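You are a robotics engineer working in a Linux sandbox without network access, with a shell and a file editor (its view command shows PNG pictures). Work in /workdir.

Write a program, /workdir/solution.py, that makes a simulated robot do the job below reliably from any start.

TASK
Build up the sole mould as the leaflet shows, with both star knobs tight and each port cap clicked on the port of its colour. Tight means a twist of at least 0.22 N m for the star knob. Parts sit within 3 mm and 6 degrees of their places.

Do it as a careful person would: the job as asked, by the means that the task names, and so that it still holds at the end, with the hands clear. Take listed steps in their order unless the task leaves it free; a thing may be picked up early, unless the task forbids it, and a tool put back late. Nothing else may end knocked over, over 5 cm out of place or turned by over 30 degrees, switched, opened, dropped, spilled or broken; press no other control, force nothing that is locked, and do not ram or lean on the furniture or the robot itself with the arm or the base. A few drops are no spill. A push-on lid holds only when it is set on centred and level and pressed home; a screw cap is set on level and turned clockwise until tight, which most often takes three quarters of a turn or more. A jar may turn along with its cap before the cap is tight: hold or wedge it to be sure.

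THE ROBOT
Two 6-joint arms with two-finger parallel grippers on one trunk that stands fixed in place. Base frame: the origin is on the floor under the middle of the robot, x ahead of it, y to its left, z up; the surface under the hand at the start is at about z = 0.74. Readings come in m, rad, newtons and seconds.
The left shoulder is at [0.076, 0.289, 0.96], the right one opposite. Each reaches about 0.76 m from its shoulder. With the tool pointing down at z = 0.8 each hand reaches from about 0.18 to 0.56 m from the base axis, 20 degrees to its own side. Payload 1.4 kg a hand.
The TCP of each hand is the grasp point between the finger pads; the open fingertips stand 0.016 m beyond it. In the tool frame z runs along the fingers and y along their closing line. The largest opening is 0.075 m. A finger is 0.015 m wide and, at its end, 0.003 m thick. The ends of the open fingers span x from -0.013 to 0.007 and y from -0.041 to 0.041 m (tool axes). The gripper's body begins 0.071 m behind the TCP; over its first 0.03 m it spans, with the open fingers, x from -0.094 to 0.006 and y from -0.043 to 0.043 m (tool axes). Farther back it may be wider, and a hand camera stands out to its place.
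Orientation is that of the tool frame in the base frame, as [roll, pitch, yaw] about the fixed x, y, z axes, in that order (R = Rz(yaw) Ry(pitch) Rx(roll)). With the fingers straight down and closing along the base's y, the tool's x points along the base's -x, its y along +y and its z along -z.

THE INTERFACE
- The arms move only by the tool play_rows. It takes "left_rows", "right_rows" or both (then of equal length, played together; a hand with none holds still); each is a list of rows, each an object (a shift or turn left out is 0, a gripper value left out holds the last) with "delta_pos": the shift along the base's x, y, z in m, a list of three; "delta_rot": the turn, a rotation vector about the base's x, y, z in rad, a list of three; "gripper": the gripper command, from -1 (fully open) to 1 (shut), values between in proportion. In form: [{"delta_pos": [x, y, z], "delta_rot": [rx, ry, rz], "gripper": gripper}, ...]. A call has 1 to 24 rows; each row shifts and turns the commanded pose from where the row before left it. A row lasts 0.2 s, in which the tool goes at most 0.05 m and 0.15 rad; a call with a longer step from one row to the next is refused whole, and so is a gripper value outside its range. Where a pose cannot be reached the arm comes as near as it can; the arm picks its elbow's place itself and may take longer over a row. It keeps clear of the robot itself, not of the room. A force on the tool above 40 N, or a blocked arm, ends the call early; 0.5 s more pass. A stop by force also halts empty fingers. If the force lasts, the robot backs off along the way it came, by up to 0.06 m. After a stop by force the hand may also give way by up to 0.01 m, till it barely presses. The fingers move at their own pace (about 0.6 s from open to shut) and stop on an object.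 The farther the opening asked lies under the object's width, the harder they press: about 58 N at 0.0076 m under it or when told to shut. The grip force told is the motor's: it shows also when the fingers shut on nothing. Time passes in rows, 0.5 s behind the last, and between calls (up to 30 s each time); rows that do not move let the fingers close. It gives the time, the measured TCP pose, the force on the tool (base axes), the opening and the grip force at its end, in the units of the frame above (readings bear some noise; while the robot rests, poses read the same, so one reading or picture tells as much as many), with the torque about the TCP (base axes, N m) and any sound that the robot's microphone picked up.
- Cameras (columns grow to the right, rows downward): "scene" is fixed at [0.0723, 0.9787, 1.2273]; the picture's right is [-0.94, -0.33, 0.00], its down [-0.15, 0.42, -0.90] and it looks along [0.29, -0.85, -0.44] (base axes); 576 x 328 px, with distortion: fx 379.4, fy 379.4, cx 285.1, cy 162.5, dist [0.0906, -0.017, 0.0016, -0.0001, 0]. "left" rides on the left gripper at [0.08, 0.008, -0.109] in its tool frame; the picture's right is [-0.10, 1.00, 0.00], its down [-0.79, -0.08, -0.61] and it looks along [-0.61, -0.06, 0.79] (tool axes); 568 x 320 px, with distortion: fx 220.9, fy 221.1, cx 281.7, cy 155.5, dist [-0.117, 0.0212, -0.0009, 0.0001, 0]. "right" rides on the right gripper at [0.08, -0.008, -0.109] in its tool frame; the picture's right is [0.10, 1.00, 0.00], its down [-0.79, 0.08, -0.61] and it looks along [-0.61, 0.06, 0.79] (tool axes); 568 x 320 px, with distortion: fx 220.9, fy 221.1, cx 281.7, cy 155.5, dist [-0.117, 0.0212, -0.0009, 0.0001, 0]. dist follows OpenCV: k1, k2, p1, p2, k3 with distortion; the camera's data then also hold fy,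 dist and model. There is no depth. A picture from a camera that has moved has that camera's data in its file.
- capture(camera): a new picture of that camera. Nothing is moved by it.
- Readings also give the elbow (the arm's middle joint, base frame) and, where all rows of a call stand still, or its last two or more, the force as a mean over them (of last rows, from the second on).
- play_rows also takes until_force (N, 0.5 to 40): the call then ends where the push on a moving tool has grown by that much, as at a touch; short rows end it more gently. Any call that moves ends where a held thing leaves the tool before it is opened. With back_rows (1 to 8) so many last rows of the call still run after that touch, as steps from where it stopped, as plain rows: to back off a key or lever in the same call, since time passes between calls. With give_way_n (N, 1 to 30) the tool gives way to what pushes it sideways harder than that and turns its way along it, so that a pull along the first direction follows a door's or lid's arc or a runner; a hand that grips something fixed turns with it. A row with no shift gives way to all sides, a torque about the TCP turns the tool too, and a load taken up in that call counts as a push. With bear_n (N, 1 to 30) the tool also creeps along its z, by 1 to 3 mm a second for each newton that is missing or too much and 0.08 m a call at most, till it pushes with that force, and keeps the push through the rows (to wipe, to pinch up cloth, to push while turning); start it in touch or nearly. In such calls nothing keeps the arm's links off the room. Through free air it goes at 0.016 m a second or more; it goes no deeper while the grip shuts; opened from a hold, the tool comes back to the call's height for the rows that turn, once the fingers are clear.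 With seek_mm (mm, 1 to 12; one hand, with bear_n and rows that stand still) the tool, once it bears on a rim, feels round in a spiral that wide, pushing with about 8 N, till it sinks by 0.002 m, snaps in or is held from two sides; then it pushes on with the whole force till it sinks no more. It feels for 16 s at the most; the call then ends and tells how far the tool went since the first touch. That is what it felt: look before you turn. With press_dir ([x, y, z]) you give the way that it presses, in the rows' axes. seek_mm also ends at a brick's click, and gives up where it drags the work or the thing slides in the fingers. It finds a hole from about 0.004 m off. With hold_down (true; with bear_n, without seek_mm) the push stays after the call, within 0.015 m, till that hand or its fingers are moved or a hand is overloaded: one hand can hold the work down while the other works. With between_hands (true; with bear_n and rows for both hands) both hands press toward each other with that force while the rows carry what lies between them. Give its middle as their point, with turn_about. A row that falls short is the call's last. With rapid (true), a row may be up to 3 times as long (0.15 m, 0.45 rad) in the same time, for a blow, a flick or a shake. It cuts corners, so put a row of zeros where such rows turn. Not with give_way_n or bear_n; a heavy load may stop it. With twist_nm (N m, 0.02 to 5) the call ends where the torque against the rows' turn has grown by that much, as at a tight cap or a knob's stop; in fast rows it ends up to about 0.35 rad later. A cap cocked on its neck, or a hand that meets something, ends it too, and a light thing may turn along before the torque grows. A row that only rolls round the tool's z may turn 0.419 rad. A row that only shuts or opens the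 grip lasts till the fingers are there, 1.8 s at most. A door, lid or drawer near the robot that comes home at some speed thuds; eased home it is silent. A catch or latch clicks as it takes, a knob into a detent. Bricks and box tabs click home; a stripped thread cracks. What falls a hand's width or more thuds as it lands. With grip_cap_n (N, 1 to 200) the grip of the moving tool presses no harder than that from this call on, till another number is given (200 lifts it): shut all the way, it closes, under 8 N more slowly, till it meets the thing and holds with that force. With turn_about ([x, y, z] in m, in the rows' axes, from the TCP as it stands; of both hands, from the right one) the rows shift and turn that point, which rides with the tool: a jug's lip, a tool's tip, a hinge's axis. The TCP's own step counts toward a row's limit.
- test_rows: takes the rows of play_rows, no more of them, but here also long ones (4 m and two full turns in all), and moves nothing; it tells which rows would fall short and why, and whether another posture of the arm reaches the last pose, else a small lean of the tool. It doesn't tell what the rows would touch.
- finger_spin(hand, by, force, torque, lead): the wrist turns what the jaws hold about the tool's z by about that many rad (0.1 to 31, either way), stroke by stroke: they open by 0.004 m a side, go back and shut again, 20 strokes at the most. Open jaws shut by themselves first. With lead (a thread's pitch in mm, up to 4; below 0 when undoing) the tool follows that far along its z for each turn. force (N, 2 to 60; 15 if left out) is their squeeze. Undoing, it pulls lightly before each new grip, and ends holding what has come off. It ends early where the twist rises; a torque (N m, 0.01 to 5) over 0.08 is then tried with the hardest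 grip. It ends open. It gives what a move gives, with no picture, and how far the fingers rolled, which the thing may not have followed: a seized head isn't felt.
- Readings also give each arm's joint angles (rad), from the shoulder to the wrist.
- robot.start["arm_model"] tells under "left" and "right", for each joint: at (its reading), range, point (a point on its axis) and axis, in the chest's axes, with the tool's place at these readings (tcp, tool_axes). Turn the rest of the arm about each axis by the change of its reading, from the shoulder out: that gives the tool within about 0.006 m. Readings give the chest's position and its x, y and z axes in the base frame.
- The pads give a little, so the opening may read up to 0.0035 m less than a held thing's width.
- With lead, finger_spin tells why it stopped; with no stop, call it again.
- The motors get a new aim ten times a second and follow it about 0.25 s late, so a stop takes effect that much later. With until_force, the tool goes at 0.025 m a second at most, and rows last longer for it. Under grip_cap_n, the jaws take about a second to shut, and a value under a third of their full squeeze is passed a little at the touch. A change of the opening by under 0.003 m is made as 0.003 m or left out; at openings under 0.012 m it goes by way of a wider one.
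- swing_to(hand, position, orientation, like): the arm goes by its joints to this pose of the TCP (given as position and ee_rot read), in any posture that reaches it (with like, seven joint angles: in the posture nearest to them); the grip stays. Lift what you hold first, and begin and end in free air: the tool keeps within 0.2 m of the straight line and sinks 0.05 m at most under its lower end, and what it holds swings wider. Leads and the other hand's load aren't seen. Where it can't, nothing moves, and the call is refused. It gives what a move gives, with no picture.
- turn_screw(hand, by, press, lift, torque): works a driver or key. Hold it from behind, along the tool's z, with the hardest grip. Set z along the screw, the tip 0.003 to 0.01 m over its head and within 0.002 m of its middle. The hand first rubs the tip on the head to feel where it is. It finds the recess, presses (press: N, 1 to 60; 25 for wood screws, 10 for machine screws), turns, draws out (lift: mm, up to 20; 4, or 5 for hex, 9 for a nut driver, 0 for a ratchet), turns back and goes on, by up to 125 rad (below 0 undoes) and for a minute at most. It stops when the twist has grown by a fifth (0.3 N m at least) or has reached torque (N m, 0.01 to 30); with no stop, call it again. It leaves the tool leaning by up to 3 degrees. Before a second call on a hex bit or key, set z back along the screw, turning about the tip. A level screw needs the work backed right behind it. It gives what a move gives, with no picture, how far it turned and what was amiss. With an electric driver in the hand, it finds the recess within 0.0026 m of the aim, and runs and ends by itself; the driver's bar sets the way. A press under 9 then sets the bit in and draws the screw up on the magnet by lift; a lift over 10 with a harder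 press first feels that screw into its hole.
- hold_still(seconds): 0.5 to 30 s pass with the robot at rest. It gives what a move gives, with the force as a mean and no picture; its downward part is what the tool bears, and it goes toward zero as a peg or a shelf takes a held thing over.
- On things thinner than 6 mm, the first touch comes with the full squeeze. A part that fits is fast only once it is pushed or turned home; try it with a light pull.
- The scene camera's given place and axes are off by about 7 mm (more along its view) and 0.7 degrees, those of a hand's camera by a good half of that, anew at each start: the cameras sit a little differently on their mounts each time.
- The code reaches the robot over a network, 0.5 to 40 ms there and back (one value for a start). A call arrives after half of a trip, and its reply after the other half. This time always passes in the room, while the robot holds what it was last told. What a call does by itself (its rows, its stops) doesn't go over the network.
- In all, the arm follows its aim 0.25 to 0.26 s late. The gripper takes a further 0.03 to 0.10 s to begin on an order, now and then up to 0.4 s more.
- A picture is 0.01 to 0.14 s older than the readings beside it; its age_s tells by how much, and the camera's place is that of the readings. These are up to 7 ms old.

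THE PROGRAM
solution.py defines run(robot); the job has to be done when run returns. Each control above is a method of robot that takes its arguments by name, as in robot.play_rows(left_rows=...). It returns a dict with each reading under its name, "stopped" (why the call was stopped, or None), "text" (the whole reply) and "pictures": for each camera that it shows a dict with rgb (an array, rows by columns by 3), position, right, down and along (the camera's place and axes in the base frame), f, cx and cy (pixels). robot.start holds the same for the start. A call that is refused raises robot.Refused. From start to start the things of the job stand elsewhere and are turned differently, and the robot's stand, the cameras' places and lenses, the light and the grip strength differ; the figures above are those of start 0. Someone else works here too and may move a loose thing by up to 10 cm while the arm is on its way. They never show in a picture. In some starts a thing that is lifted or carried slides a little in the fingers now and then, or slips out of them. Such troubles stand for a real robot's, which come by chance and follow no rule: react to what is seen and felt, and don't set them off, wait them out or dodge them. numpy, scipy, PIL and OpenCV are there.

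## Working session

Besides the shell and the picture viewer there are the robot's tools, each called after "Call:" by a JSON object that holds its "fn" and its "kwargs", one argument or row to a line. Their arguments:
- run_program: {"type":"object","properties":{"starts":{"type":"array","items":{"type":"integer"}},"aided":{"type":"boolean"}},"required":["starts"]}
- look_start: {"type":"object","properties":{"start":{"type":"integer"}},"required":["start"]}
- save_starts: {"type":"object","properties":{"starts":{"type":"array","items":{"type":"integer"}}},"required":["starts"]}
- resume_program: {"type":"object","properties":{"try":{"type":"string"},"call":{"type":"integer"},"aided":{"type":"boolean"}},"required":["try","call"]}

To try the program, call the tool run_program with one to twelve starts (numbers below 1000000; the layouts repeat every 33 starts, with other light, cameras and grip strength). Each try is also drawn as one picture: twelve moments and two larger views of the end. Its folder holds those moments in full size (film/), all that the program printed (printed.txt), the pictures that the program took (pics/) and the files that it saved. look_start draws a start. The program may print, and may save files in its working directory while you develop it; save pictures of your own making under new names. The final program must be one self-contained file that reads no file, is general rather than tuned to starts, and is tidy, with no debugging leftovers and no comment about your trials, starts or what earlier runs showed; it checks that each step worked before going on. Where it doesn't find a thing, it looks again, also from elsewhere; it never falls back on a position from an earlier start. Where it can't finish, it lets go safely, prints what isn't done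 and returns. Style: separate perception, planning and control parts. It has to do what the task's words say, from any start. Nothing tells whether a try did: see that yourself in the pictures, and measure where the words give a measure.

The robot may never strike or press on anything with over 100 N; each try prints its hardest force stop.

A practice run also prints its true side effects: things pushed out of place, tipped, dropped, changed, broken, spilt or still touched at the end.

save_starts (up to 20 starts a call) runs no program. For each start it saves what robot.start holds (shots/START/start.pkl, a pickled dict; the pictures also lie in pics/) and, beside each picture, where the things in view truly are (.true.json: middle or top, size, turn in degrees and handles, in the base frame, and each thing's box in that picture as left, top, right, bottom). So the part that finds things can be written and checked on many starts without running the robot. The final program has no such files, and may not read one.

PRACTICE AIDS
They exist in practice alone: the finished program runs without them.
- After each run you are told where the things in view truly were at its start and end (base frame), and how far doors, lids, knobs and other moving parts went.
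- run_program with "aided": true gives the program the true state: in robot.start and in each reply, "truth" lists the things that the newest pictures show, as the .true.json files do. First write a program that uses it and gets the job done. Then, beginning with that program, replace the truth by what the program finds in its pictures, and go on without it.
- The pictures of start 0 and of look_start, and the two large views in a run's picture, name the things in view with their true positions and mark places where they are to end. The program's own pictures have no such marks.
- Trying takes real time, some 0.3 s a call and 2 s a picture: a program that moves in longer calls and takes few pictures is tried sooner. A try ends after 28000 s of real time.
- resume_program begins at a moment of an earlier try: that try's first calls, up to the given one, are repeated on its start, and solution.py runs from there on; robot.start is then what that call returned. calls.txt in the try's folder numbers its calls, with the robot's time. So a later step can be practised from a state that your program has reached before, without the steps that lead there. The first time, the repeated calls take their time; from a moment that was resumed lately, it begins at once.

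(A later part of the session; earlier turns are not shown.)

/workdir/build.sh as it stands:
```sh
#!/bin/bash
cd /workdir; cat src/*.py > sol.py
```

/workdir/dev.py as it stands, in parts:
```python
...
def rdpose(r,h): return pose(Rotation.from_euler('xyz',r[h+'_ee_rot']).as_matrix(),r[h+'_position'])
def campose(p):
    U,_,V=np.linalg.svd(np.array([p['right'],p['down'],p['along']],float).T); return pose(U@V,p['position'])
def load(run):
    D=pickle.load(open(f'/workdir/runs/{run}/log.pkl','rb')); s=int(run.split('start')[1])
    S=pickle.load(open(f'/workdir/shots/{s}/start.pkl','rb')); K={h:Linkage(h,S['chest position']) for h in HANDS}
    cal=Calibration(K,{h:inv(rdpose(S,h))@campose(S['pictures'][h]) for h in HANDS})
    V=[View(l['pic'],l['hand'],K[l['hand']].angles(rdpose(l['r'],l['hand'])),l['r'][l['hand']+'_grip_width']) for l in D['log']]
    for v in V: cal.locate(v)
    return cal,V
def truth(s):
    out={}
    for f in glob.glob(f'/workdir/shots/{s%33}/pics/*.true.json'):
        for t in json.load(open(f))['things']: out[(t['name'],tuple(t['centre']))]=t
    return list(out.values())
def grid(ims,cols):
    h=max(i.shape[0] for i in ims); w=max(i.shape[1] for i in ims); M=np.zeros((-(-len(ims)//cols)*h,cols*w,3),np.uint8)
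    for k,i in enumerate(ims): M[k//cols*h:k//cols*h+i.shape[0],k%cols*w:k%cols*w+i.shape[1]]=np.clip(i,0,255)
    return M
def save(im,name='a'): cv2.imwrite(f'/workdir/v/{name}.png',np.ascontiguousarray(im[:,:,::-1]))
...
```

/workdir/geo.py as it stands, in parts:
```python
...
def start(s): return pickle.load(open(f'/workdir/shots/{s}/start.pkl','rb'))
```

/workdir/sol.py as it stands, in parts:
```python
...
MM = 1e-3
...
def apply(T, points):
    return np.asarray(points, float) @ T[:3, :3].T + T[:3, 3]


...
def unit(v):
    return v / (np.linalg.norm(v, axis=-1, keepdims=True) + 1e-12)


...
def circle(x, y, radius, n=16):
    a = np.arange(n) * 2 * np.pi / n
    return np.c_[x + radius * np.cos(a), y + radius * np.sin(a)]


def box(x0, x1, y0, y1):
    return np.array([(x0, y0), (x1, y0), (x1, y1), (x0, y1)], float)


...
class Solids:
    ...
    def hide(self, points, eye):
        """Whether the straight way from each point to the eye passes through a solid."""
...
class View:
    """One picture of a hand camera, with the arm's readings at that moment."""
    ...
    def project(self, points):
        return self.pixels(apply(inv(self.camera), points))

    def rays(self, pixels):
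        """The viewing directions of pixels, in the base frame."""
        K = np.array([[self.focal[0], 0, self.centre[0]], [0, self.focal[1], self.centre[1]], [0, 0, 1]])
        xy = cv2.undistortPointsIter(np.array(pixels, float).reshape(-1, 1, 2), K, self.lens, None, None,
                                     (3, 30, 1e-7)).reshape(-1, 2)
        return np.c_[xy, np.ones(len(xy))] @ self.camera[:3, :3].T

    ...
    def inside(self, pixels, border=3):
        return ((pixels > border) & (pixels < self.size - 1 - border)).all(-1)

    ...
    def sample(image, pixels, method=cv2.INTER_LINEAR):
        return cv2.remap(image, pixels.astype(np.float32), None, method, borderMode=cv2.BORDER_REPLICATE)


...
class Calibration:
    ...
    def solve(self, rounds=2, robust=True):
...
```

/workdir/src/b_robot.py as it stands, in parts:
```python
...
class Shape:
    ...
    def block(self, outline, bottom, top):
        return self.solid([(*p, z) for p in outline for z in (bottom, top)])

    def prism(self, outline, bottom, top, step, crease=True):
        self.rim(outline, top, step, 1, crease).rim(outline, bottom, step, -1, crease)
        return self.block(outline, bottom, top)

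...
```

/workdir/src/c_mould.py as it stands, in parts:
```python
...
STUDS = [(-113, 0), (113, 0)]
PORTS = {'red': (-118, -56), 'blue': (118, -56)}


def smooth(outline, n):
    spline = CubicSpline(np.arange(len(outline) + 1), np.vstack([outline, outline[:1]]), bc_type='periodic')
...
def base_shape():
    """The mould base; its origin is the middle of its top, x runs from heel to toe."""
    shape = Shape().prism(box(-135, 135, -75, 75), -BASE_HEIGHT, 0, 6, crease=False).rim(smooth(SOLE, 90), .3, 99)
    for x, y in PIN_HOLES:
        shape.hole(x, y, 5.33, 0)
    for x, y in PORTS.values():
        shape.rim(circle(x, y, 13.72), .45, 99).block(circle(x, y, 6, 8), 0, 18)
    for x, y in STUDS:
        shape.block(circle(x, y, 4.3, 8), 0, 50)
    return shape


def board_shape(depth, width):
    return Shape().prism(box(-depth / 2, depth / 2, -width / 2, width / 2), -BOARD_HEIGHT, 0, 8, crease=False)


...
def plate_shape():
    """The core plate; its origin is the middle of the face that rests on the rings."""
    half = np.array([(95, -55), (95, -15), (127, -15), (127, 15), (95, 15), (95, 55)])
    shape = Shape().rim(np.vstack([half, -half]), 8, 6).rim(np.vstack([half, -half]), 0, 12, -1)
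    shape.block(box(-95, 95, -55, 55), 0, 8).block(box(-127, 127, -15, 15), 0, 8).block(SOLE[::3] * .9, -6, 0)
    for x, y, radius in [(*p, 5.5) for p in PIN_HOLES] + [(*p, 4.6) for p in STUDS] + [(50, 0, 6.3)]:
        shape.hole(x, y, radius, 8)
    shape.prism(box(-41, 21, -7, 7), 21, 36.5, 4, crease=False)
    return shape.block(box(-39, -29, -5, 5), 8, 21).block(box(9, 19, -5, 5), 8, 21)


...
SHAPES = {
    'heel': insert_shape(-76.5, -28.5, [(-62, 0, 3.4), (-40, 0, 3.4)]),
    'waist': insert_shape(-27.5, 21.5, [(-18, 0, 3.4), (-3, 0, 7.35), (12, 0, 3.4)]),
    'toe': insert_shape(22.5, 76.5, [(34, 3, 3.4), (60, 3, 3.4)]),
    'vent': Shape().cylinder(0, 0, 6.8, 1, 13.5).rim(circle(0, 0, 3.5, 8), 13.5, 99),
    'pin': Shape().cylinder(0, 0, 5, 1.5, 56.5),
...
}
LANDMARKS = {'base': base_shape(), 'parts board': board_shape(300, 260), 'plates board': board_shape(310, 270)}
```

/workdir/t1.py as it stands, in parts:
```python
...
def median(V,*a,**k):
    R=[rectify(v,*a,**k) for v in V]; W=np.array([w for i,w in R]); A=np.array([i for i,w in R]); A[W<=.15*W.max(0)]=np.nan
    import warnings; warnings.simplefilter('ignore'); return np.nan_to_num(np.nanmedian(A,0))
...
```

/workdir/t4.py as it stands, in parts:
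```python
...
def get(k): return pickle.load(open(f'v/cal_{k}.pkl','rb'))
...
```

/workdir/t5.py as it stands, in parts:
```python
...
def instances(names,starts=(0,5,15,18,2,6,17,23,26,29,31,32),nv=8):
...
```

```bash
cd /workdir; for f in dev.py t1.py t2.py t3.py t4.py t5.py solution.py; do echo "#### $f"; cat $f; done
```

```text
#### dev.py
import pickle, json, time, glob
from sol import *
np.set_printoptions(precision=1,suppress=True,linewidth=200)
def rdpose(r,h): return pose(Rotation.from_euler('xyz',r[h+'_ee_rot']).as_matrix(),r[h+'_position'])
def campose(p):
    U,_,V=np.linalg.svd(np.array([p['right'],p['down'],p['along']],float).T); return pose(U@V,p['position'])
def load(run):
    D=pickle.load(open(f'/workdir/runs/{run}/log.pkl','rb')); s=int(run.split('start')[1])
    S=pickle.load(open(f'/workdir/shots/{s}/start.pkl','rb')); K={h:Linkage(h,S['chest position']) for h in HANDS}
    cal=Calibration(K,{h:inv(rdpose(S,h))@campose(S['pictures'][h]) for h in HANDS})
    V=[View(l['pic'],l['hand'],K[l['hand']].angles(rdpose(l['r'],l['hand'])),l['r'][l['hand']+'_grip_width']) for l in D['log']]
    for v in V: cal.locate(v)
    return cal,V
def truth(s):
    out={}
    for f in glob.glob(f'/workdir/shots/{s%33}/pics/*.true.json'):
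        for t in json.load(open(f))['things']: out[(t['name'],tuple(t['centre']))]=t
    return list(out.values())
def grid(ims,cols):
    h=max(i.shape[0] for i in ims); w=max(i.shape[1] for i in ims); M=np.zeros((-(-len(ims)//cols)*h,cols*w,3),np.uint8)
    for k,i in enumerate(ims): M[k//cols*h:k//cols*h+i.shape[0],k%cols*w:k%cols*w+i.shape[1]]=np.clip(i,0,255)
    return M
def save(im,name='a'): cv2.imwrite(f'/workdir/v/{name}.png',np.ascontiguousarray(im[:,:,::-1]))
def overlay(v,items,s=2,crop=None,block=True):
    im=cv2.resize(v.rgb,None,fx=s,fy=s,interpolation=cv2.INTER_CUBIC)
    for shape,T in items:
        e=Edges(v,shape,T,1.5,v.blockers if block else Solids([])); hit=e.hits(T)
        for u,k in zip(e.pixels,hit): cv2.circle(im,(int(((u[0]+.5)*s-.5)*16),int(((u[1]+.5)*s-.5)*16)),14,(0,255,0) if k else (255,0,255),-1,cv2.LINE_AA,4)
    if crop is not None:
        x0,y0,x1,y1=[max(0,int(c*s)) for c in crop]; im=im[y0:y1,x0:x1]
    return im
def around(v,T,shape,m=12):
    u=v.project(apply(T,np.vstack(shape.corners))); return (*(u.min(0)-m),*(u.max(0)+m))
#### t1.py
from dev import *
import sys
def blobs(mask,lo,hi):
    n,lab,st,c=cv2.connectedComponentsWithStats(mask.astype(np.uint8)); return [c[k] for k in range(1,n) if lo<=st[k,4]<=hi]
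def find_base(V):
    best=[]; shape=LANDMARKS['base']; top=TABLE+.02
    for v in V:
        r,g,b=np.moveaxis(v.rgb.astype(float),2,0)
        R=blobs((r>1.9*g)&(r>1.6*b)&(r>60),15,1500); B=blobs((b>2*r)&(b>1.4*g)&(b>60),15,1500)
        for p in R:
            for q in B:
                P,Q=v.on_plane([p,q],top)
                if abs(norm(Q-P)/.236-1)<.15:
                    T=flat(*(P+Q)/2,np.arctan2(*(Q-P)[1::-1]))@shift(0,.056)
                    T=search_pose(v,shape,T,spread(np.array([4,4,12]),np.array([3,3,1.5])),v.blockers)
                    f=fit_pose([v],shape,T,spread(20,5),(6,4,3,2,1.5))
                    best.append((f.hits,f.edges,v,f))
    best.sort(key=lambda b:-b[0]); return best
def sight(cal,v,name):
    shape=LANDMARKS[name]; T=cal.mark(name); D=cal.doubt_of(v,name)
    if len(Edges(v,shape,T,1,v.blockers).points)<40: return
    A=adjoint(inv(v.camera)@T); 
    if np.sqrt(np.trace(D[:3,:3]))>.002: T=search_pose(v,shape,T,D,v.blockers)
    f=fit_pose([v],shape,T,4*D+spread(1,.3),(5,3,2,1.5))
    if f.hits>max(30,.6*f.edges): cal.add(v,name,f)
    return f
def fingers(cal,V):
    import copy
    for h in HANDS:
        W=[v for v in V if v.hand==h]
        m=copy.copy(W[0]); m.rgb=np.percentile([w.rgb for w in W],80,axis=0).astype(np.uint8); m.light=(m.rgb.astype(np.float32)/255)**2.2
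        sh=gripper_shape(m.width); D=cal.doubt_of(m,'fingers')
        f=fit_pose([m],sh,search_pose(m,sh,m.tool,D,Solids([])),D,(4,3,2,1.5),own_gripper=False); cal.add(m,'fingers',f)
    cal.solve(2,False)
    for v in V: cal.locate(v)
def rectify(v,x0,x1,y0,y1,z,res,T=np.eye(4)):
    xs=np.arange(x0,x1,res)+res/2; ys=np.arange(y1,y0,-res)-res/2
    X=apply(T,np.stack(list(np.meshgrid(xs,ys))+[np.full((len(ys),len(xs)),z)],-1)); Xc=apply(inv(v.camera),X); uv=v.pixels(Xc)
    m=np.zeros(v.rgb.shape[:2],np.uint8)
    for c in gripper_shape(v.width).corners: cv2.fillConvexPoly(m,cv2.convexHull(v.project(apply(v.tool,c)).astype(np.int32)),1)
    m=cv2.dilate(m,np.ones((7,7)))
    ok=v.inside(uv,1)&(Xc[...,2]>.03)&(v.sample(m,uv,cv2.INTER_NEAREST)==0)
    d=v.camera[:3,3]-X; w=ok*(d@T[:3,2]/norm(d))**3/norm(d)**2
    return v.sample(v.rgb,uv,cv2.INTER_CUBIC).astype(np.float32),w
def mosaic(V,*a,p=3,**k):
    R=[rectify(v,*a,**k) for v in V]; return sum(i*w[...,None]**p for i,w in R)/(sum(w**p for i,w in R)[...,None]+1e-9)
def median(V,*a,**k):
    R=[rectify(v,*a,**k) for v in V]; W=np.array([w for i,w in R]); A=np.array([i for i,w in R]); A[W<=.15*W.max(0)]=np.nan
    import warnings; warnings.simplefilter('ignore'); return np.nan_to_num(np.nanmedian(A,0))
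def boot(run,verbose=False):
    cal,V=load(run); fingers(cal,V); B=find_base(V); h,e,v,f=B[0]
    cal.marks['base']=flat(*f.pose[:2,3],TABLE+.02,yaw_of(f.pose))
    for h,e,v,f in B:
        if h>.8*e and h>80: cal.add(v,'base',f)
    used=[b[2] for b in B if b[0]>.8*b[1] and b[0]>80]
    cal.solve(3,False); cal.solve(2)
    rest=[v for v in V if v not in used]; rest.sort(key=lambda v:-len(Edges(v,LANDMARKS['base'],cal.mark('base'),1,v.blockers).points))
    log=[]
    for v in rest:
        cal.locate(v); f=sight(cal,v,'base'); cal.solve(1); log.append((v.hand[0],f and (int(f.hits),f.edges)))
    cal.solve(3)
    for v in V: cal.locate(v)
    if verbose: print(run,[(int(b[0]),b[1]) for b in B],[l for l in log if l[1]])
    return cal,V
def chi(cal):
    out=[]
    for hand,q,torque,name,seen,I in cal.sightings:
        E,J,N=cal.predict(hand,q,torque,name); m=to_twist(inv(seen)@E); W=np.linalg.solve(np.eye(6)+I@N,I); out.append(f'{hand[0]}{name[:2]}{m@W@m:.0f}')
    return ' '.join(out)
if __name__=='__main__':
  for s in sys.argv[1:]:
    t=time.time(); cal,V=boot(f'012_start{s}',True); print(chi(cal),round(time.time()-t))
    pickle.dump((cal,V),open(f'v/cal_{s}.pkl','wb'))
#### t2.py
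from t1 import *
def regress(instances,shape,label,reach=2.5,maxd=.4,fitz=True,surround=None):
    """instances: (views,T). per group: outward offset and z offset in mm"""
    G={}
    for V,T in instances:
        for v in V:
            e=Edges(v,shape,T,reach,v.blockers+(surround or Solids([])))
            if not len(e.points): continue
            miss,J=e.misses(T); d=norm(apply(inv(v.camera)@T,e.points))
            for p,m,j,s,dd in zip(e.points,miss,J,e.strength,d):
                if s>4 and dd<maxd:
                    l=label(p*1e3)
                    if l is not None: G.setdefault(l[0],[]).append([m]+[j[:3]@np.array(x,float)*1e-3 for x in l[1]])
    for k in sorted(G):
        A=np.array(G[k]); x=np.zeros(A.shape[1]-1)
        for sc in (2,1,.5,.3,.3,.3):
            r=A[:,0]+A[:,1:]@x; w=1/(1+(r/sc)**2)**2; H=A[:,1:].T@(w[:,None]*A[:,1:])+1e-3*np.eye(len(x)); x=x-np.linalg.solve(H,A[:,1:].T@(w*r))
        print(k,len(A),np.round(x,2).tolist(),'sd',np.round(np.sqrt(np.diag(np.linalg.inv(H)))*.3,2).tolist(),'med',np.median(abs(r)).round(2))
def boards(V):
    M=median(V,.1,.8,-.45,.8,.748,.002); r,g,b=np.moveaxis(M,2,0); m=((r>1.2*g)&(r>1.5*b)&(r>35)).astype(np.uint8)
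    m=cv2.morphologyEx(m,cv2.MORPH_CLOSE,np.ones((3,3))); out=[]
    for c in cv2.findContours(m,cv2.RETR_EXTERNAL,cv2.CHAIN_APPROX_NONE)[0]:
        (cx,cy),(w,h),a=cv2.minAreaRect(c)
        if w<h: w,h,a=h,w,a+90
        if 120<h<150 and 135<w<170: out.append(flat(.1+(cx+.5)*.002,.8-(cy+.5)*.002,.748,-((a+90)%180-90)*DEG))
    return sorted(out,key=lambda T:T[1,3])
if __name__=='__main__':
  I={'parts board':[],'plates board':[]}; IB=[]
  for s in (2,6,17,23,26,29,31,32):
    cal,V=pickle.load(open(f'v/cal_{s}.pkl','rb')); B=boards(V)
    for v in V:
        f=fit_pose([v],LANDMARKS['base'],cal.mark('base'),spread(2,1),(3,2,1.5))
        if f.hits>150: IB.append(([v],f.pose))
    for n,T in zip(I,B):
        f=fit_pose(V,LANDMARKS[n],T,spread(np.array([5,5,.01]),np.array([.01,.01,3])),(6,4,3,2)); I[n].append((V,f.pose)); print(s,n,f.hits,f.edges,f.pose[:3,3]*1e3,round(yaw_of(f.pose)/DEG,2))
  for n in I:
    w,d=np.vstack(LANDMARKS[n].corners).max(0)[:2]*1e3
    def lab(p):
        k=0 if abs(abs(p[0])-w)<.01 else 1; o=np.eye(3)[k]*np.sign(p[k]); return ('xy'[k]+'+-'[int(p[k]<0)]+('top' if p[2]>-1 else 'bot'),[o,(0,0,1)])
    regress(I[n],LANDMARKS[n],lab,4)
  def lab(p):
    if abs(abs(p[0])-135)<.01 or abs(abs(p[1])-75)<.01:
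        k=0 if abs(abs(p[0])-135)<.01 else 1; o=np.eye(3)[k]*np.sign(p[k]); return ('xy'[k]+'+-'[int(p[k]<0)]+('top' if p[2]>-1 else 'bot'),[o,(0,0,1)])
    for c in PIN_HOLES+list(PORTS.values()):
        if norm(p[:2]-c)<15: return (str(c),[(*unit(p[:2]-c),0),(1,0,0),(0,1,0),(0,0,1)])
    return ('sole',[(*unit(p[:2]-(np.clip(p[0],-50,50),0)),0),(1,0,0),(0,1,0),(0,0,1)])
  regress(IB,LANDMARKS['base'],lab,2)
#### t3.py
from t2 import *
def whites(V):
    for h in HANDS:
        C=[]
        for v in V:
            if v.hand!=h: continue
            c,q=v.look_at(np.dstack(np.meshgrid(np.arange(.25,.65,.01),np.arange(-.35,.6,.01),TABLE))); c=c[q>0]
            c=c[c[:,1]>=np.percentile(c[:,1],70)]; C.append(np.median(c,0))
        for v in V:
            if v.hand==h: v.white=np.median(C,0)
    return np.array(C)
def find_boards(V):
    top=TopView(V,(.1,.8,-.45,.8),TABLE+.008,.004); r,g,b=np.moveaxis(top.colour,2,0)
    warm=(r>1.3*b)&(r>1.1*g); ch=np.dstack([warm,warm&(r>.75)]); out=[]
    for w,d,rack in((300,260,1),(310,270,0)):
        P=np.dstack(np.meshgrid(np.arange(-w/2-14,w/2+15,4),np.arange(-d/2-14,d/2+15,4),0)).reshape(-1,3)
        ins=(abs(P[:,0])<w/2)&(abs(P[:,1])<d/2); W=np.c_[np.where(ins,1,-2),rack*4*(abs(P[:,0]-122)<15)*ins]
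        sc,yaw=top.match(ch,lambda a:(apply(turn(2,a),P*MM),W),np.arange(-90,270 if rack else 90,2)*DEG)
        s,T=top.peaks(sc,yaw,1,.1)[0]; out.append(T); X=apply(inv(T),top.points); ch[(abs(X[...,0])<.17)&(abs(X[...,1])<.15)]=0
    return out
if __name__=='__main__':
  I={'parts board':[],'plates board':[]}
  for s in (2,6,17,23,26,29,31,32):
    cal,V=boot(f'012_start{s}'); C=whites(V); t=time.time(); B=find_boards(V)
    if s==2: print(C[:,1],time.time()-t)
    for n,T in zip(I,B):
        f=fit_pose(V,LANDMARKS[n],T,spread(np.array([5,5,.01]),np.array([.01,.01,3])),(8,6,4,3,2)); cal.marks[n]=flat(*f.pose[:2,3],TABLE+.008,yaw_of(f.pose)); print(s,n,f.hits,f.edges,T[:3,3]*1e3,round(yaw_of(T)/DEG),f.pose[:3,3]*1e3,round(yaw_of(f.pose)/DEG,2))
    cal.solve(1)
    for rep in range(2):
        cal.sightings=cal.sightings[:2]
        for v in V:
            for n in LANDMARKS:
                f=fit_pose([v],LANDMARKS[n],cal.mark(n),spread(2,.5),(5,3,2,1.5))
                if f.hits>max(20,.4*f.edges): cal.add(v,n,f)
        cal.solve(3)
        for v in V: cal.locate(v)
    c=[int(x[3:]) for x in chi(cal).split()]; print('  chi',len(c),np.percentile(c,[50,80,95]))
    for n in I: I[n].append((V,cal.mark(n)))
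    pickle.dump((cal,V),open(f'v/cal_{s}.pkl','wb'))
  for n in I:
    w,d=np.vstack(LANDMARKS[n].corners).max(0)[:2]*1e3
    def lab(p):
        k=0 if abs(abs(p[0])-w)<.01 else 1; o=np.eye(3)[k]*np.sign(p[k]); return ('xy'[k]+'+-'[int(p[k]<0)]+('top' if p[2]>-1 else 'bot'),[o,(0,0,1)])
    regress(I[n],LANDMARKS[n],lab,3)
#### t4.py
from t3 import *
def full(run):
    cal,V=boot(run); whites(V); B=find_boards(V)
    for n,T in zip(('parts board','plates board'),B):
        f=fit_pose(V,LANDMARKS[n],T,spread(np.array([5,5,.01]),np.array([.01,.01,3])),(8,6,4,3,2)); cal.marks[n]=flat(*f.pose[:2,3],TABLE+.008,yaw_of(f.pose))
    for rep in range(3):
        cal.sightings=cal.sightings[:2]
        for v in V:
            for n in LANDMARKS:
                f=fit_pose([v],LANDMARKS[n],cal.mark(n),spread(2,.5),(5,3,2,1.5))
                if f.hits>max(20,.4*f.edges): cal.add(v,n,f)
        cal.solve(3)
        for v in V: cal.locate(v)
    return cal,V
def things(s,cal):
    tr=truth(s); b=[t for t in tr if t['name']=='mould base'][0]; G=cal.mark('base')@inv(flat(*b['centre'][:2],.76,b['yaw']*DEG))
    return [(t['name'],G@flat(*t['centre'][:2],t['foot_top_z'][0],t['yaw']*DEG),t) for t in tr]
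def get(k): return pickle.load(open(f'v/cal_{k}.pkl','rb'))
if __name__=='__main__':
    for run,k in(('007_start0',0),('008_start5',5),('008_start15',15),('008_start18',18)):
        cal,V=full(run); pickle.dump((cal,V),open(f'v/cal_{k}.pkl','wb'))
        c=[int(x[3:]) for x in chi(cal).split()]; print('  chi',len(c),np.percentile(c,[50,80,95]))
def best(V,T,r,z,n): return sorted(V,key=lambda v:-rectify(v,-r,r,-r/3,r/3,z,r/10,T)[1].sum())[:n]
def crop(v,X,r,n=200):
    """virtual upright camera aimed at X, half-size r"""
    e=v.camera[:3,3]; z=unit(X-e); x=unit(np.cross(z,(0,0,1.001))); y=np.cross(z,x); a=(np.arange(n)+.5)/n*2*r-r
    P=X+a[None,:,None]*x+a[:,None,None]*y; uv=v.project(P); im=v.sample(v.rgb,uv,cv2.INTER_CUBIC)
    cv2.putText(im,'%d %d'%(np.degrees(np.arccos(-z[2])),norm(X-e)*1e3),(2,12),0,.4,(255,255,0),1); return im
def sees(v,X,r=.012):
    P=X+np.array([[0,0,0],[r,0,0],[-r,0,0],[0,r,0],[0,-r,0]]); u=v.project(P)
    return v.inside(u).all() and not v.blockers.hide(P,v.camera[:3,3]).any() and (apply(inv(v.camera),P)[:,2]>.05).all()
def crops(V,X,r,k=6,n=200):
    W=[v for v in V if sees(v,X,r*.6)]; W.sort(key=lambda v:norm(v.camera[:3,3]-X)*(1.6-np.sin(np.arccos(unit(v.camera[:3,3]-X)[2]))))
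    return ([crop(v,X,r,n) for v in W[:k]]+[np.zeros((n,n,3))]*k)[:k]
#### t5.py
from t4 import *
NM={'heel insert':('heel',shift()),'waist insert':('waist',shift()),'toe insert':('toe',shift()),'vent plug':('vent',shift()),'guide pin':('pin',shift()),'outer side ring':('outer ring',shift(0,-.0145)),
'inner side ring':('inner ring',shift(0,.0145)),'core plate':('plate',shift(0,0,.006)),'sprue bush':('sprue',shift()),'clamp collar':('collar',shift()),'star knob':('knob',shift())}
def instances(names,starts=(0,5,15,18,2,6,17,23,26,29,31,32),nv=8):
    I={n:[] for n in names}
    for s in starts:
        cal,V=get(s); tt=[(NM[n][0],T@NM[n][1],t) for n,T,t in things(s,cal) if n in NM]
        for k,T,t in tt:
            if k not in names or t['tilt']>2: continue
            X=apply(T,np.vstack(SHAPES[k].corners).mean(0)); W=sorted([v for v in V if sees(v,X)],key=lambda v:norm(v.camera[:3,3]-X))[:nv]
            others=Solids([])
            for k2,T2,_ in tt:
                if T2 is not T and norm(T2[:3,3]-T[:3,3])<.15: others+=SHAPES[k2].solids.placed(T2,.001)
            fs=[fit_pose(W,SHAPES[k],T@turn(2,a*DEG),spread(np.array([2,2,.1]),np.array([.05,.05,2])),(5,4,3,2,1.5),others) for a in (range(0,72,9) if k=='knob' else [0])]
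            f=max(fs,key=lambda f:f.hits); I[k].append((W,f.pose,others,s,to_twist(inv(T)@f.pose)*[1e3,1e3,1e3,57,57,57],f.hits/max(1,f.edges)))
    return I
def local(L,k,fix=spread(np.array([.6,.6,.1]),np.array([.05,.05,.3]))):
    return [([v],fit_pose([v],SHAPES[k],T,fix,(2,1.5),o).pose) for W,T,o,*_ in L for v in W]
#### solution.py
import sys,pickle; sys.path.insert(0,'/workdir')
from sol import *
SURVEY={'left':[(.30,.14,.93,0,-15),(.40,.14,.93,0,-3),(.50,.14,.92,0,15),(.42,.08,.92,60,-5),(.51,.30,.92,0,10),(.40,.30,.96,0,-4),(.30,.32,.93,0,-15),(.38,.30,.92,80,-10),
  (.30,.50,.93,0,-10),(.39,.50,.93,0,0),(.48,.50,.92,0,15),(.42,.42,.92,-70,-5),(.34,.30,.93,-60,-10),(.28,.50,.95,0,0)],
 'right':[(.30,-.22,.90,0,-15),(.38,-.22,.90,0,-10),(.46,-.22,.90,0,0),(.54,-.20,.90,0,18),(.48,-.05,.90,0,18),(.39,-.05,.90,0,0),(.31,-.04,.90,0,-15),(.32,.07,.94,30,12),(.40,.04,.92,100,10),(.33,.0,.95,110,0),(.42,-.12,.92,90,-10),(.40,-.16,.90,-80,-10),(.28,-.4,.95,0,0)]}
def run(robot):
    log=[]; r=robot.start
    for h in HANDS:
        K=Linkage(h,r['chest position'])
        def rd(r): return pose(Rotation.from_euler('xyz',r[h+'_ee_rot']).as_matrix(),r[h+'_position'])
        for x,y,z,yaw,tilt in SURVEY[h]:
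            a=K.angles(rd(r)); b=K.angles(tool_pose((x,y,z),yaw*DEG,tilt*DEG))
            n=1
            while True:
                P=[K.frames(a+(b-a)*k/n)[-1] for k in range(n+1)]; D=[difference(B,A) for A,B in zip(P,P[1:])]
                if max(max(norm(d[:3])/.048,norm(d[3:])/.145) for d in D)<1: break
                n+=1
            for k in range(0,n,24): r=robot.play_rows(**{h+'_rows':[dict(delta_pos=d[:3].tolist(),delta_rot=d[3:].tolist()) for d in D[k:k+24]]})
            log.append(dict(hand=h,r={k:v for k,v in r.items() if k!='pictures'},pic=robot.capture(camera=h)['pictures'][h]))
    pickle.dump(dict(log=log,start=robot.start),open('log.pkl','wb'))
```

View /workdir/start0/pics/000_scene.png

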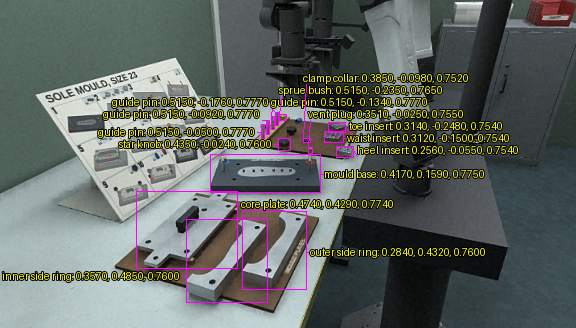

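```bash
cd /workdir; cat > m11.py <<'E'
from t4 import *
ims=[]
for s in (2,26):
    cal,V=get(s); M=median(V,.1,.75,-.4,.72,.752,.0011); ims.append(np.rot90(M))
save(grid(ims,1))
E
python m11.py; python - <<'E'
import sys; sys.path.insert(0,'/workdir')
from dev import *
for t in truth(2): print({k:v for k,v in t.items() if k not in('box',)})
E
```

```text
{'name': 'mould base', 'centre': [0.373, 0.157, 0.775], 'size': [0.27, 0.15, 0.07], 'yaw': -28.0, 'tilt': 0, 'foot_top_z': [0.74, 0.81]}
{'name': 'outer side ring', 'centre': [0.284, 0.444, 0.76], 'size': [0.19, 0.055, 0.024], 'yaw': -80.0, 'tilt': 0, 'foot_top_z': [0.748, 0.772]}
{'name': 'inner side ring', 'centre': [0.366, 0.458, 0.76], 'size': [0.19, 0.055, 0.024], 'yaw': -80.0, 'tilt': 0, 'foot_top_z': [0.748, 0.772]}
{'name': 'core plate', 'centre': [0.471, 0.476, 0.774], 'size': [0.254, 0.11, 0.043], 'yaw': -80.0, 'tilt': 0, 'foot_top_z': [0.753, 0.796]}
{'name': 'heel insert', 'centre': [0.241, -0.047, 0.752], 'size': [0.047, 0.046, 0.012], 'yaw': -32.0, 'tilt': 15, 'foot_top_z': [0.738, 0.766]}
{'name': 'waist insert', 'centre': [0.312, -0.15, 0.754], 'size': [0.049, 0.057, 0.012], 'yaw': -90.0, 'tilt': 0, 'foot_top_z': [0.748, 0.76]}
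{'name': 'toe insert', 'centre': [0.274, -0.252, 0.754], 'size': [0.053, 0.058, 0.012], 'yaw': 85.0, 'tilt': 0, 'foot_top_z': [0.748, 0.76]}
{'name': 'vent plug', 'centre': [0.385, -0.045, 0.755], 'size': [0.014, 0.014, 0.014], 'yaw': -90.0, 'tilt': 0, 'foot_top_z': [0.748, 0.761]}
{'name': 'guide pin', 'centre': [0.515, -0.05, 0.777], 'size': [0.01, 0.01, 0.058], 'yaw': -90.0, 'tilt': 0, 'foot_top_z': [0.748, 0.806]}
{'name': 'guide pin', 'centre': [0.515, -0.092, 0.777], 'size': [0.01, 0.01, 0.058], 'yaw': -90.0, 'tilt': 0, 'foot_top_z': [0.748, 0.806]}
{'name': 'guide pin', 'centre': [0.515, -0.134, 0.777], 'size': [0.01, 0.01, 0.058], 'yaw': -90.0, 'tilt': 0, 'foot_top_z': [0.748, 0.806]}
{'name': 'guide pin', 'centre': [0.515, -0.176, 0.777], 'size': [0.01, 0.01, 0.058], 'yaw': -90.0, 'tilt': 0, 'foot_top_z': [0.748, 0.806]}
{'name': 'sprue bush', 'centre': [0.569, -0.191, 0.751], 'size': [0.024, 0.024, 0.022], 'yaw': -50.0, 'tilt': 0, 'foot_top_z': [0.74, 0.761]}
{'name': 'clamp collar', 'centre': [0.368, -0.09, 0.752], 'size': [0.024, 0.024, 0.008], 'yaw': 11.0, 'tilt': 0, 'foot_top_z': [0.748, 0.756]}
{'name': 'clamp collar', 'centre': [0.349, -0.212, 0.752], 'size': [0.024, 0.024, 0.008], 'yaw': -27.0, 'tilt': 0, 'foot_top_z': [0.748, 0.756]}
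{'name': 'star knob', 'centre': [0.428, -0.047, 0.76], 'size': [0.034, 0.034, 0.025], 'yaw': -67.0, 'tilt': 0, 'foot_top_z': [0.748, 0.773]}
```

View /workdir/v/a.png

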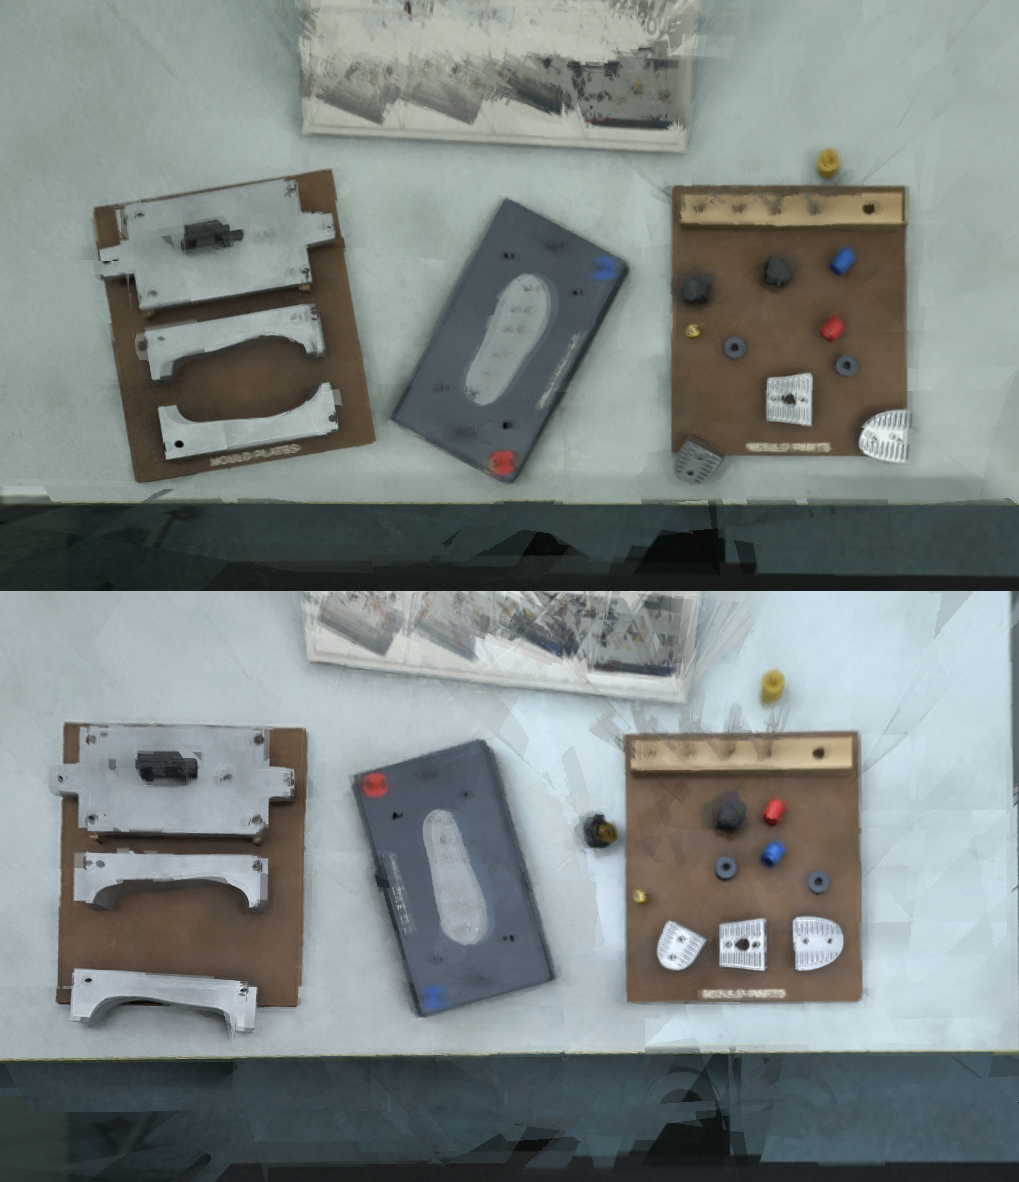

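```bash
cd /workdir; python - <<'E'
import re
s=open('src/c_mould.py').read()
s=s.replace("""PORTS = {'red': (-118, -56), 'blue': (118, -56)}
""","""PORTS = {'red': (-118, -56), 'blue': (118, -56)}
DOWELS = [(-62, 0), (-40, 0), (-18, 0), (12, 0), (34, 3), (60, 3)]
RACK_PINS, RACK_SPRUE, RACK_HEIGHT = [(115, y) for y in (100, 58, 16, -26)], (115, -85), 14
""")
s=s.replace("""block(circle(x, y, 6, 8), 0, 18)""","""block(circle(x, y, 4.8, 8), 0, 14)""")
s=s.replace("""        shape.block(circle(x, y, 4.3, 8), 0, 50)
    return shape
""","""        shape.block(circle(x, y, 4.3, 8), 0, 50)
    for x, y in DOWELS:
        shape.block(circle(x, y, 3.3, 6), 0, 9)
    return shape
""")
s=s.replace("""shape.prism(box(-41, 21, -7, 7), 21, 36.5, 4, crease=False)""","""shape.prism(box(-40, 22, -7.5, 7.5), 21.5, 36, 4, crease=False)""")
s=s.replace("""LANDMARKS = {'base': base_shape(), 'parts board': board_shape(300, 260), 'plates board': board_shape(310, 270)}""",
"""LANDMARKS = {
    'base': base_shape(),
    'parts board': board_shape(300, 260).prism(box(99, 131, -120, 120), 0, RACK_HEIGHT, 8, crease=False),
    'plates board': board_shape(310, 270),
}""")
open('src/c_mould.py','w').write(s)
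E
./build.sh
cat > m12.py <<'E'
from t5 import *
I=instances(list(SHAPES))
for k,L in I.items():
    C=[]
    for W,T,o,s,tw,fr in L:
        P=np.vstack(SHAPES[k].corners); c=P.mean(0); rg=np.random.default_rng(0)
        X=np.vstack([p.mean(0)+.7*(p-p.mean(0)) for p in SHAPES[k].corners]); X=apply(T,X)
        cc=[]
        for v in W[:4]:
            u=v.project(X); ok=v.inside(u)&~(v.blockers+o).hide(X,v.camera[:3,3])
            if ok.sum(): cc.append(v.sample(v.rgb,u[None,ok])[0]/v.white)
        C.append(np.vstack(cc))
    if not C: continue
    C=np.vstack(C)+.01; F=np.log(np.c_[C[:,0]/C[:,1],C[:,2]/C[:,1],C[:,1]])
    print(k,len(L),'hit',np.round(np.percentile([l[5] for l in L],[0,20,50]),2).tolist(),[np.round(np.percentile(F[:,j],[10,50,90]),2).tolist() for j in range(3)])
E
python m12.py
python - <<'E'
import sys; sys.path.insert(0,'/workdir')
from t4 import *
cal,V=get(2)
ims=[V[k].rgb for k in (0,6,8,14,20,3)]
save(grid(ims,2))
E
```

```text
heel 9 hit [0.8, 0.85, 0.87] [[-0.0, 0.02, 0.06], [-0.0, 0.03, 0.05], [-0.6, -0.13, 0.12]]
waist 12 hit [0.84, 0.86, 0.89] [[-0.01, 0.02, 0.05], [0.01, 0.03, 0.05], [-0.6, -0.14, 0.16]]
toe 12 hit [0.81, 0.86, 0.88] [[-0.01, 0.02, 0.05], [0.01, 0.03, 0.05], [-0.6, -0.15, 0.17]]
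vent 11 hit [0.66, 0.68, 0.73] [[0.07, 0.16, 0.27], [-0.8, -0.47, -0.23], [-1.04, -0.19, 0.13]]
pin 48 hit [0.46, 0.53, 0.58] [[0.02, 0.14, 0.19], [-0.27, -0.15, -0.01], [-0.89, -0.66, -0.26]]
outer ring 11 hit [0.79, 0.85, 0.88] [[0.0, 0.02, 0.04], [-0.01, 0.02, 0.03], [-0.74, -0.04, 0.15]]
inner ring 12 hit [0.76, 0.85, 0.88] [[0.0, 0.02, 0.1], [-0.07, 0.02, 0.03], [-1.2, -0.03, 0.14]]
plate 12 hit [0.73, 0.88, 0.89] [[-0.06, 0.0, 0.02], [0.01, 0.03, 0.06], [-1.98, -0.93, -0.01]]
sprue 8 hit [0.53, 0.58, 0.67] [[0.17, 0.22, 0.34], [-1.07, -0.72, -0.54], [-1.05, -0.47, 0.02]]
collar 22 hit [0.67, 0.71, 0.77] [[-0.07, -0.04, -0.02], [0.06, 0.09, 0.11], [-1.15, -0.81, -0.52]]
knob 10 hit [0.59, 0.65, 0.69] [[-0.02, 0.02, 0.07], [-0.02, 0.03, 0.06], [-2.02, -1.18, -0.89]]
```

View /workdir/v/a.png

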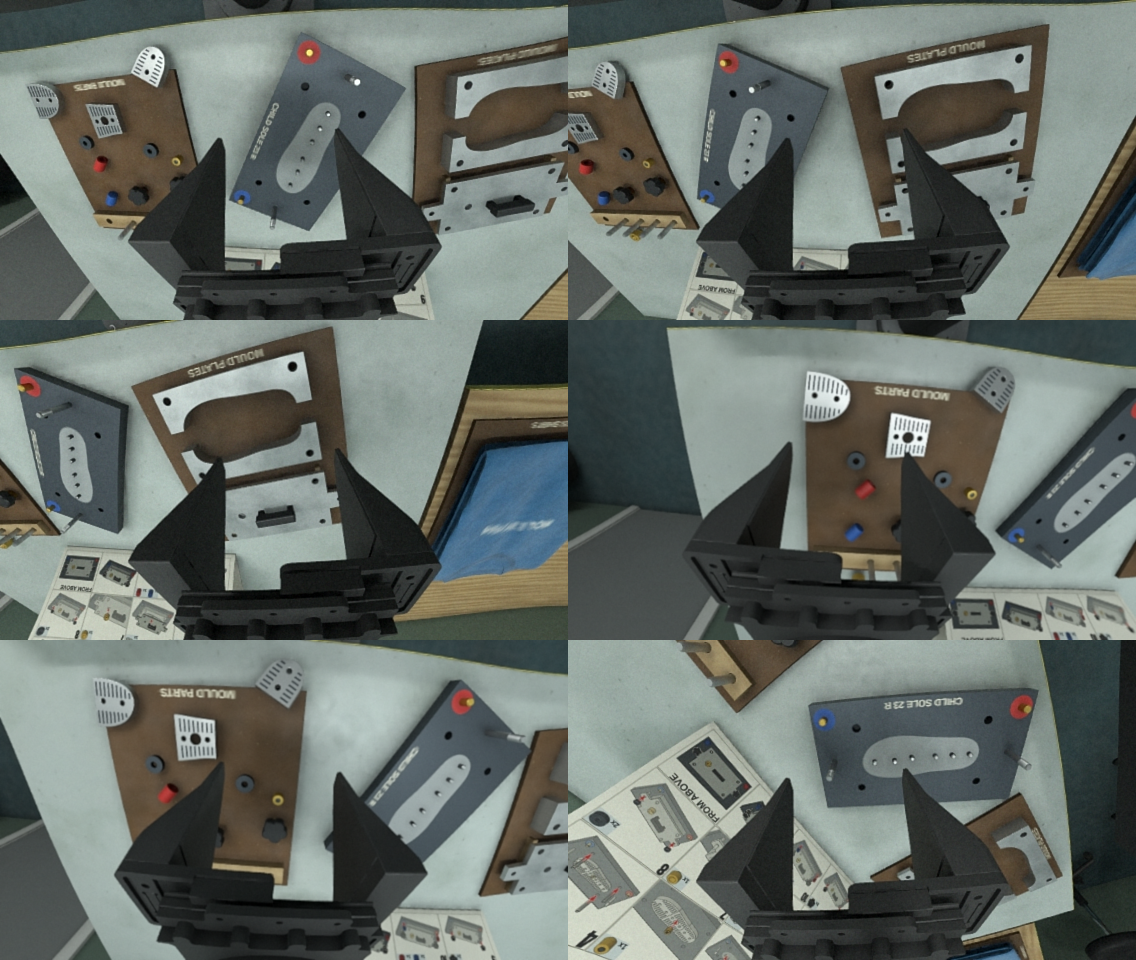

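```bash
cd /workdir; python - <<'E'
import sys; sys.path.insert(0,'/workdir')
from dev import *
ims=[]
for s in (0,2):
    S=pickle.load(open(f'shots/{s}/start.pkl','rb')); p=S['pictures']['scene']; print(p['position'],p['along'])
    im=cv2.resize((255*(p['rgb'][...,:3]/255.)**.6).astype(np.uint8),None,fx=1.7,fy=1.7,interpolation=cv2.INTER_CUBIC)
    v=View(p,'scene',None,0); v.camera=campose(p)
    for (x0,x1,c,z0,z1,col) in [(-.10,.10,.25,.80,.86,(255,0,0))]:
        P=np.array([(x,y,z) for x in(x0,x1) for y in(-c,c) for z in(z0,z1)])
        for u in v.project(P): cv2.circle(im,tuple(((u+.5)*1.7).astype(int)),2,col,-1)
    ims.append(im)
save(grid(ims,1))
E
```

```text
[0.1 1.  1.2] [ 0.3 -0.8 -0.4]
[-0.   1.   1.1] [ 0.4 -0.9 -0.3]
```

View /workdir/v/a.png

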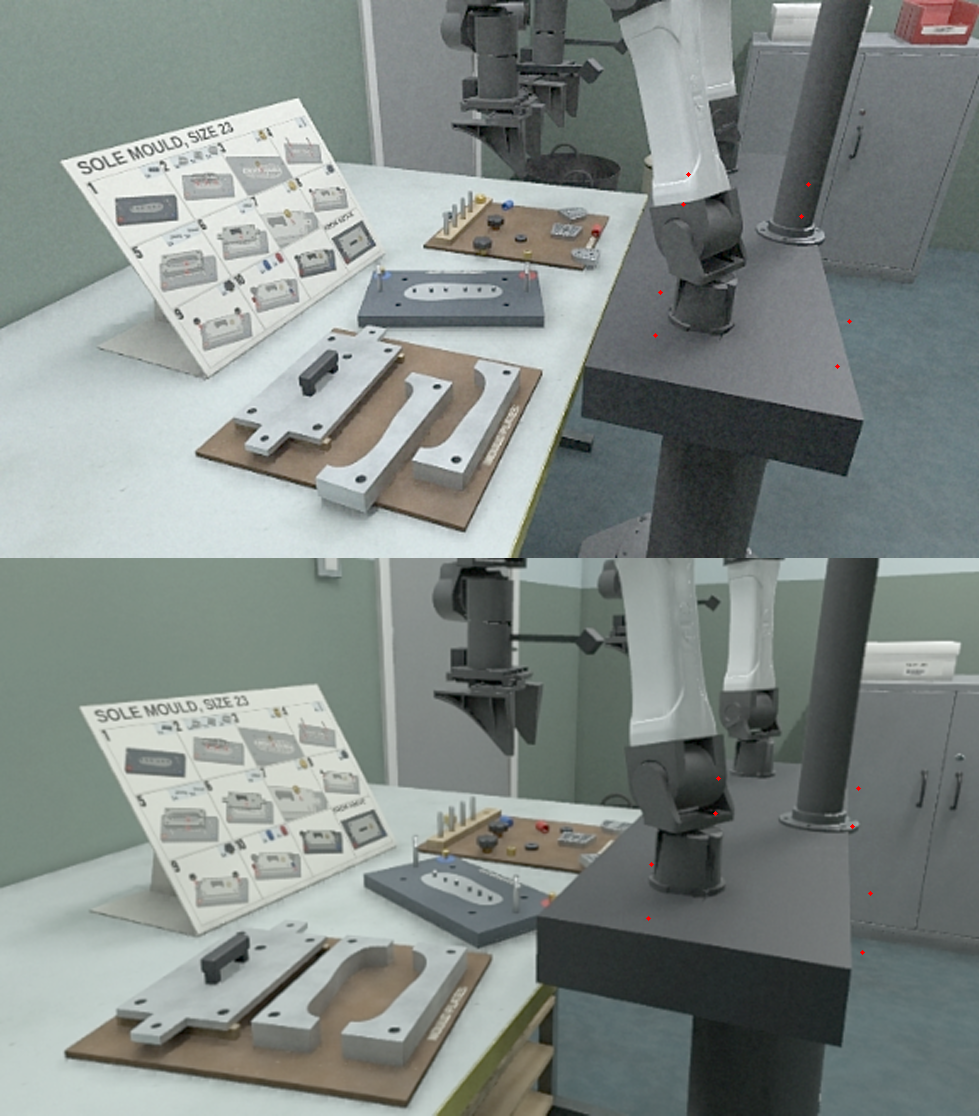

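```bash
cd /workdir; python - <<'E'
import sys; sys.path.insert(0,'/workdir')
from dev import *
np.set_printoptions(precision=3)
W=[]
for s in (0,2):
    S=pickle.load(open(f'shots/{s}/start.pkl','rb')); p=S['pictures']['scene']; v=View(p,'scene',None,0); v.camera=campose(p); W.append(v)
for nm,a,b in (('front top',(583,364),(539,361)),('back top',(862,420),(850,410)),('front bot',(583,416),(537,423)),('arm foot',(700,322),(687,327))):
    A=0;B=0
    for v,u in zip(W,(a,b)):
        d=unit(v.rays([(np.array(u)+.5)/1.7-.5])[0]); P=np.eye(3)-np.outer(d,d); A=A+P; B=B+P@v.camera[:3,3]
    print(nm,np.linalg.solve(A,B))
ims=[]
for s in (2,3,4,5,7,8):
    S=pickle.load(open(f'shots/{s}/start.pkl','rb')); p=S['pictures']['scene']; v=View(p,'scene',None,0); v.camera=campose(p); T=rdpose(S,'left')
    xs=np.arange(130,-130,-.6); zs=np.arange(-230,30,.6); X=np.dstack([np.tile(-xs,(len(zs),1)),np.zeros((len(zs),len(xs))),np.tile(zs[:,None],(1,len(xs)))])
    im=v.sample((255*(v.rgb/255.)**.6).astype(np.uint8),v.project(apply(T,X*MM)),cv2.INTER_CUBIC)
    for x,z in [(0,0),(80,-109),(-94,-71),(6,-71),(108,-100),(108,-150),(-44,-166)]: cv2.circle(im,(int((x+130)/.6),int((z+230)/.6)),2,(255,0,0),-1)
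    ims.append(im)
save(grid(ims,3))
E
```

```text
front top [0.159 0.427 0.855]
back top [-0.081  0.45   0.869]
front bot [0.152 0.449 0.807]
arm foot [0.052 0.322 0.868]
```

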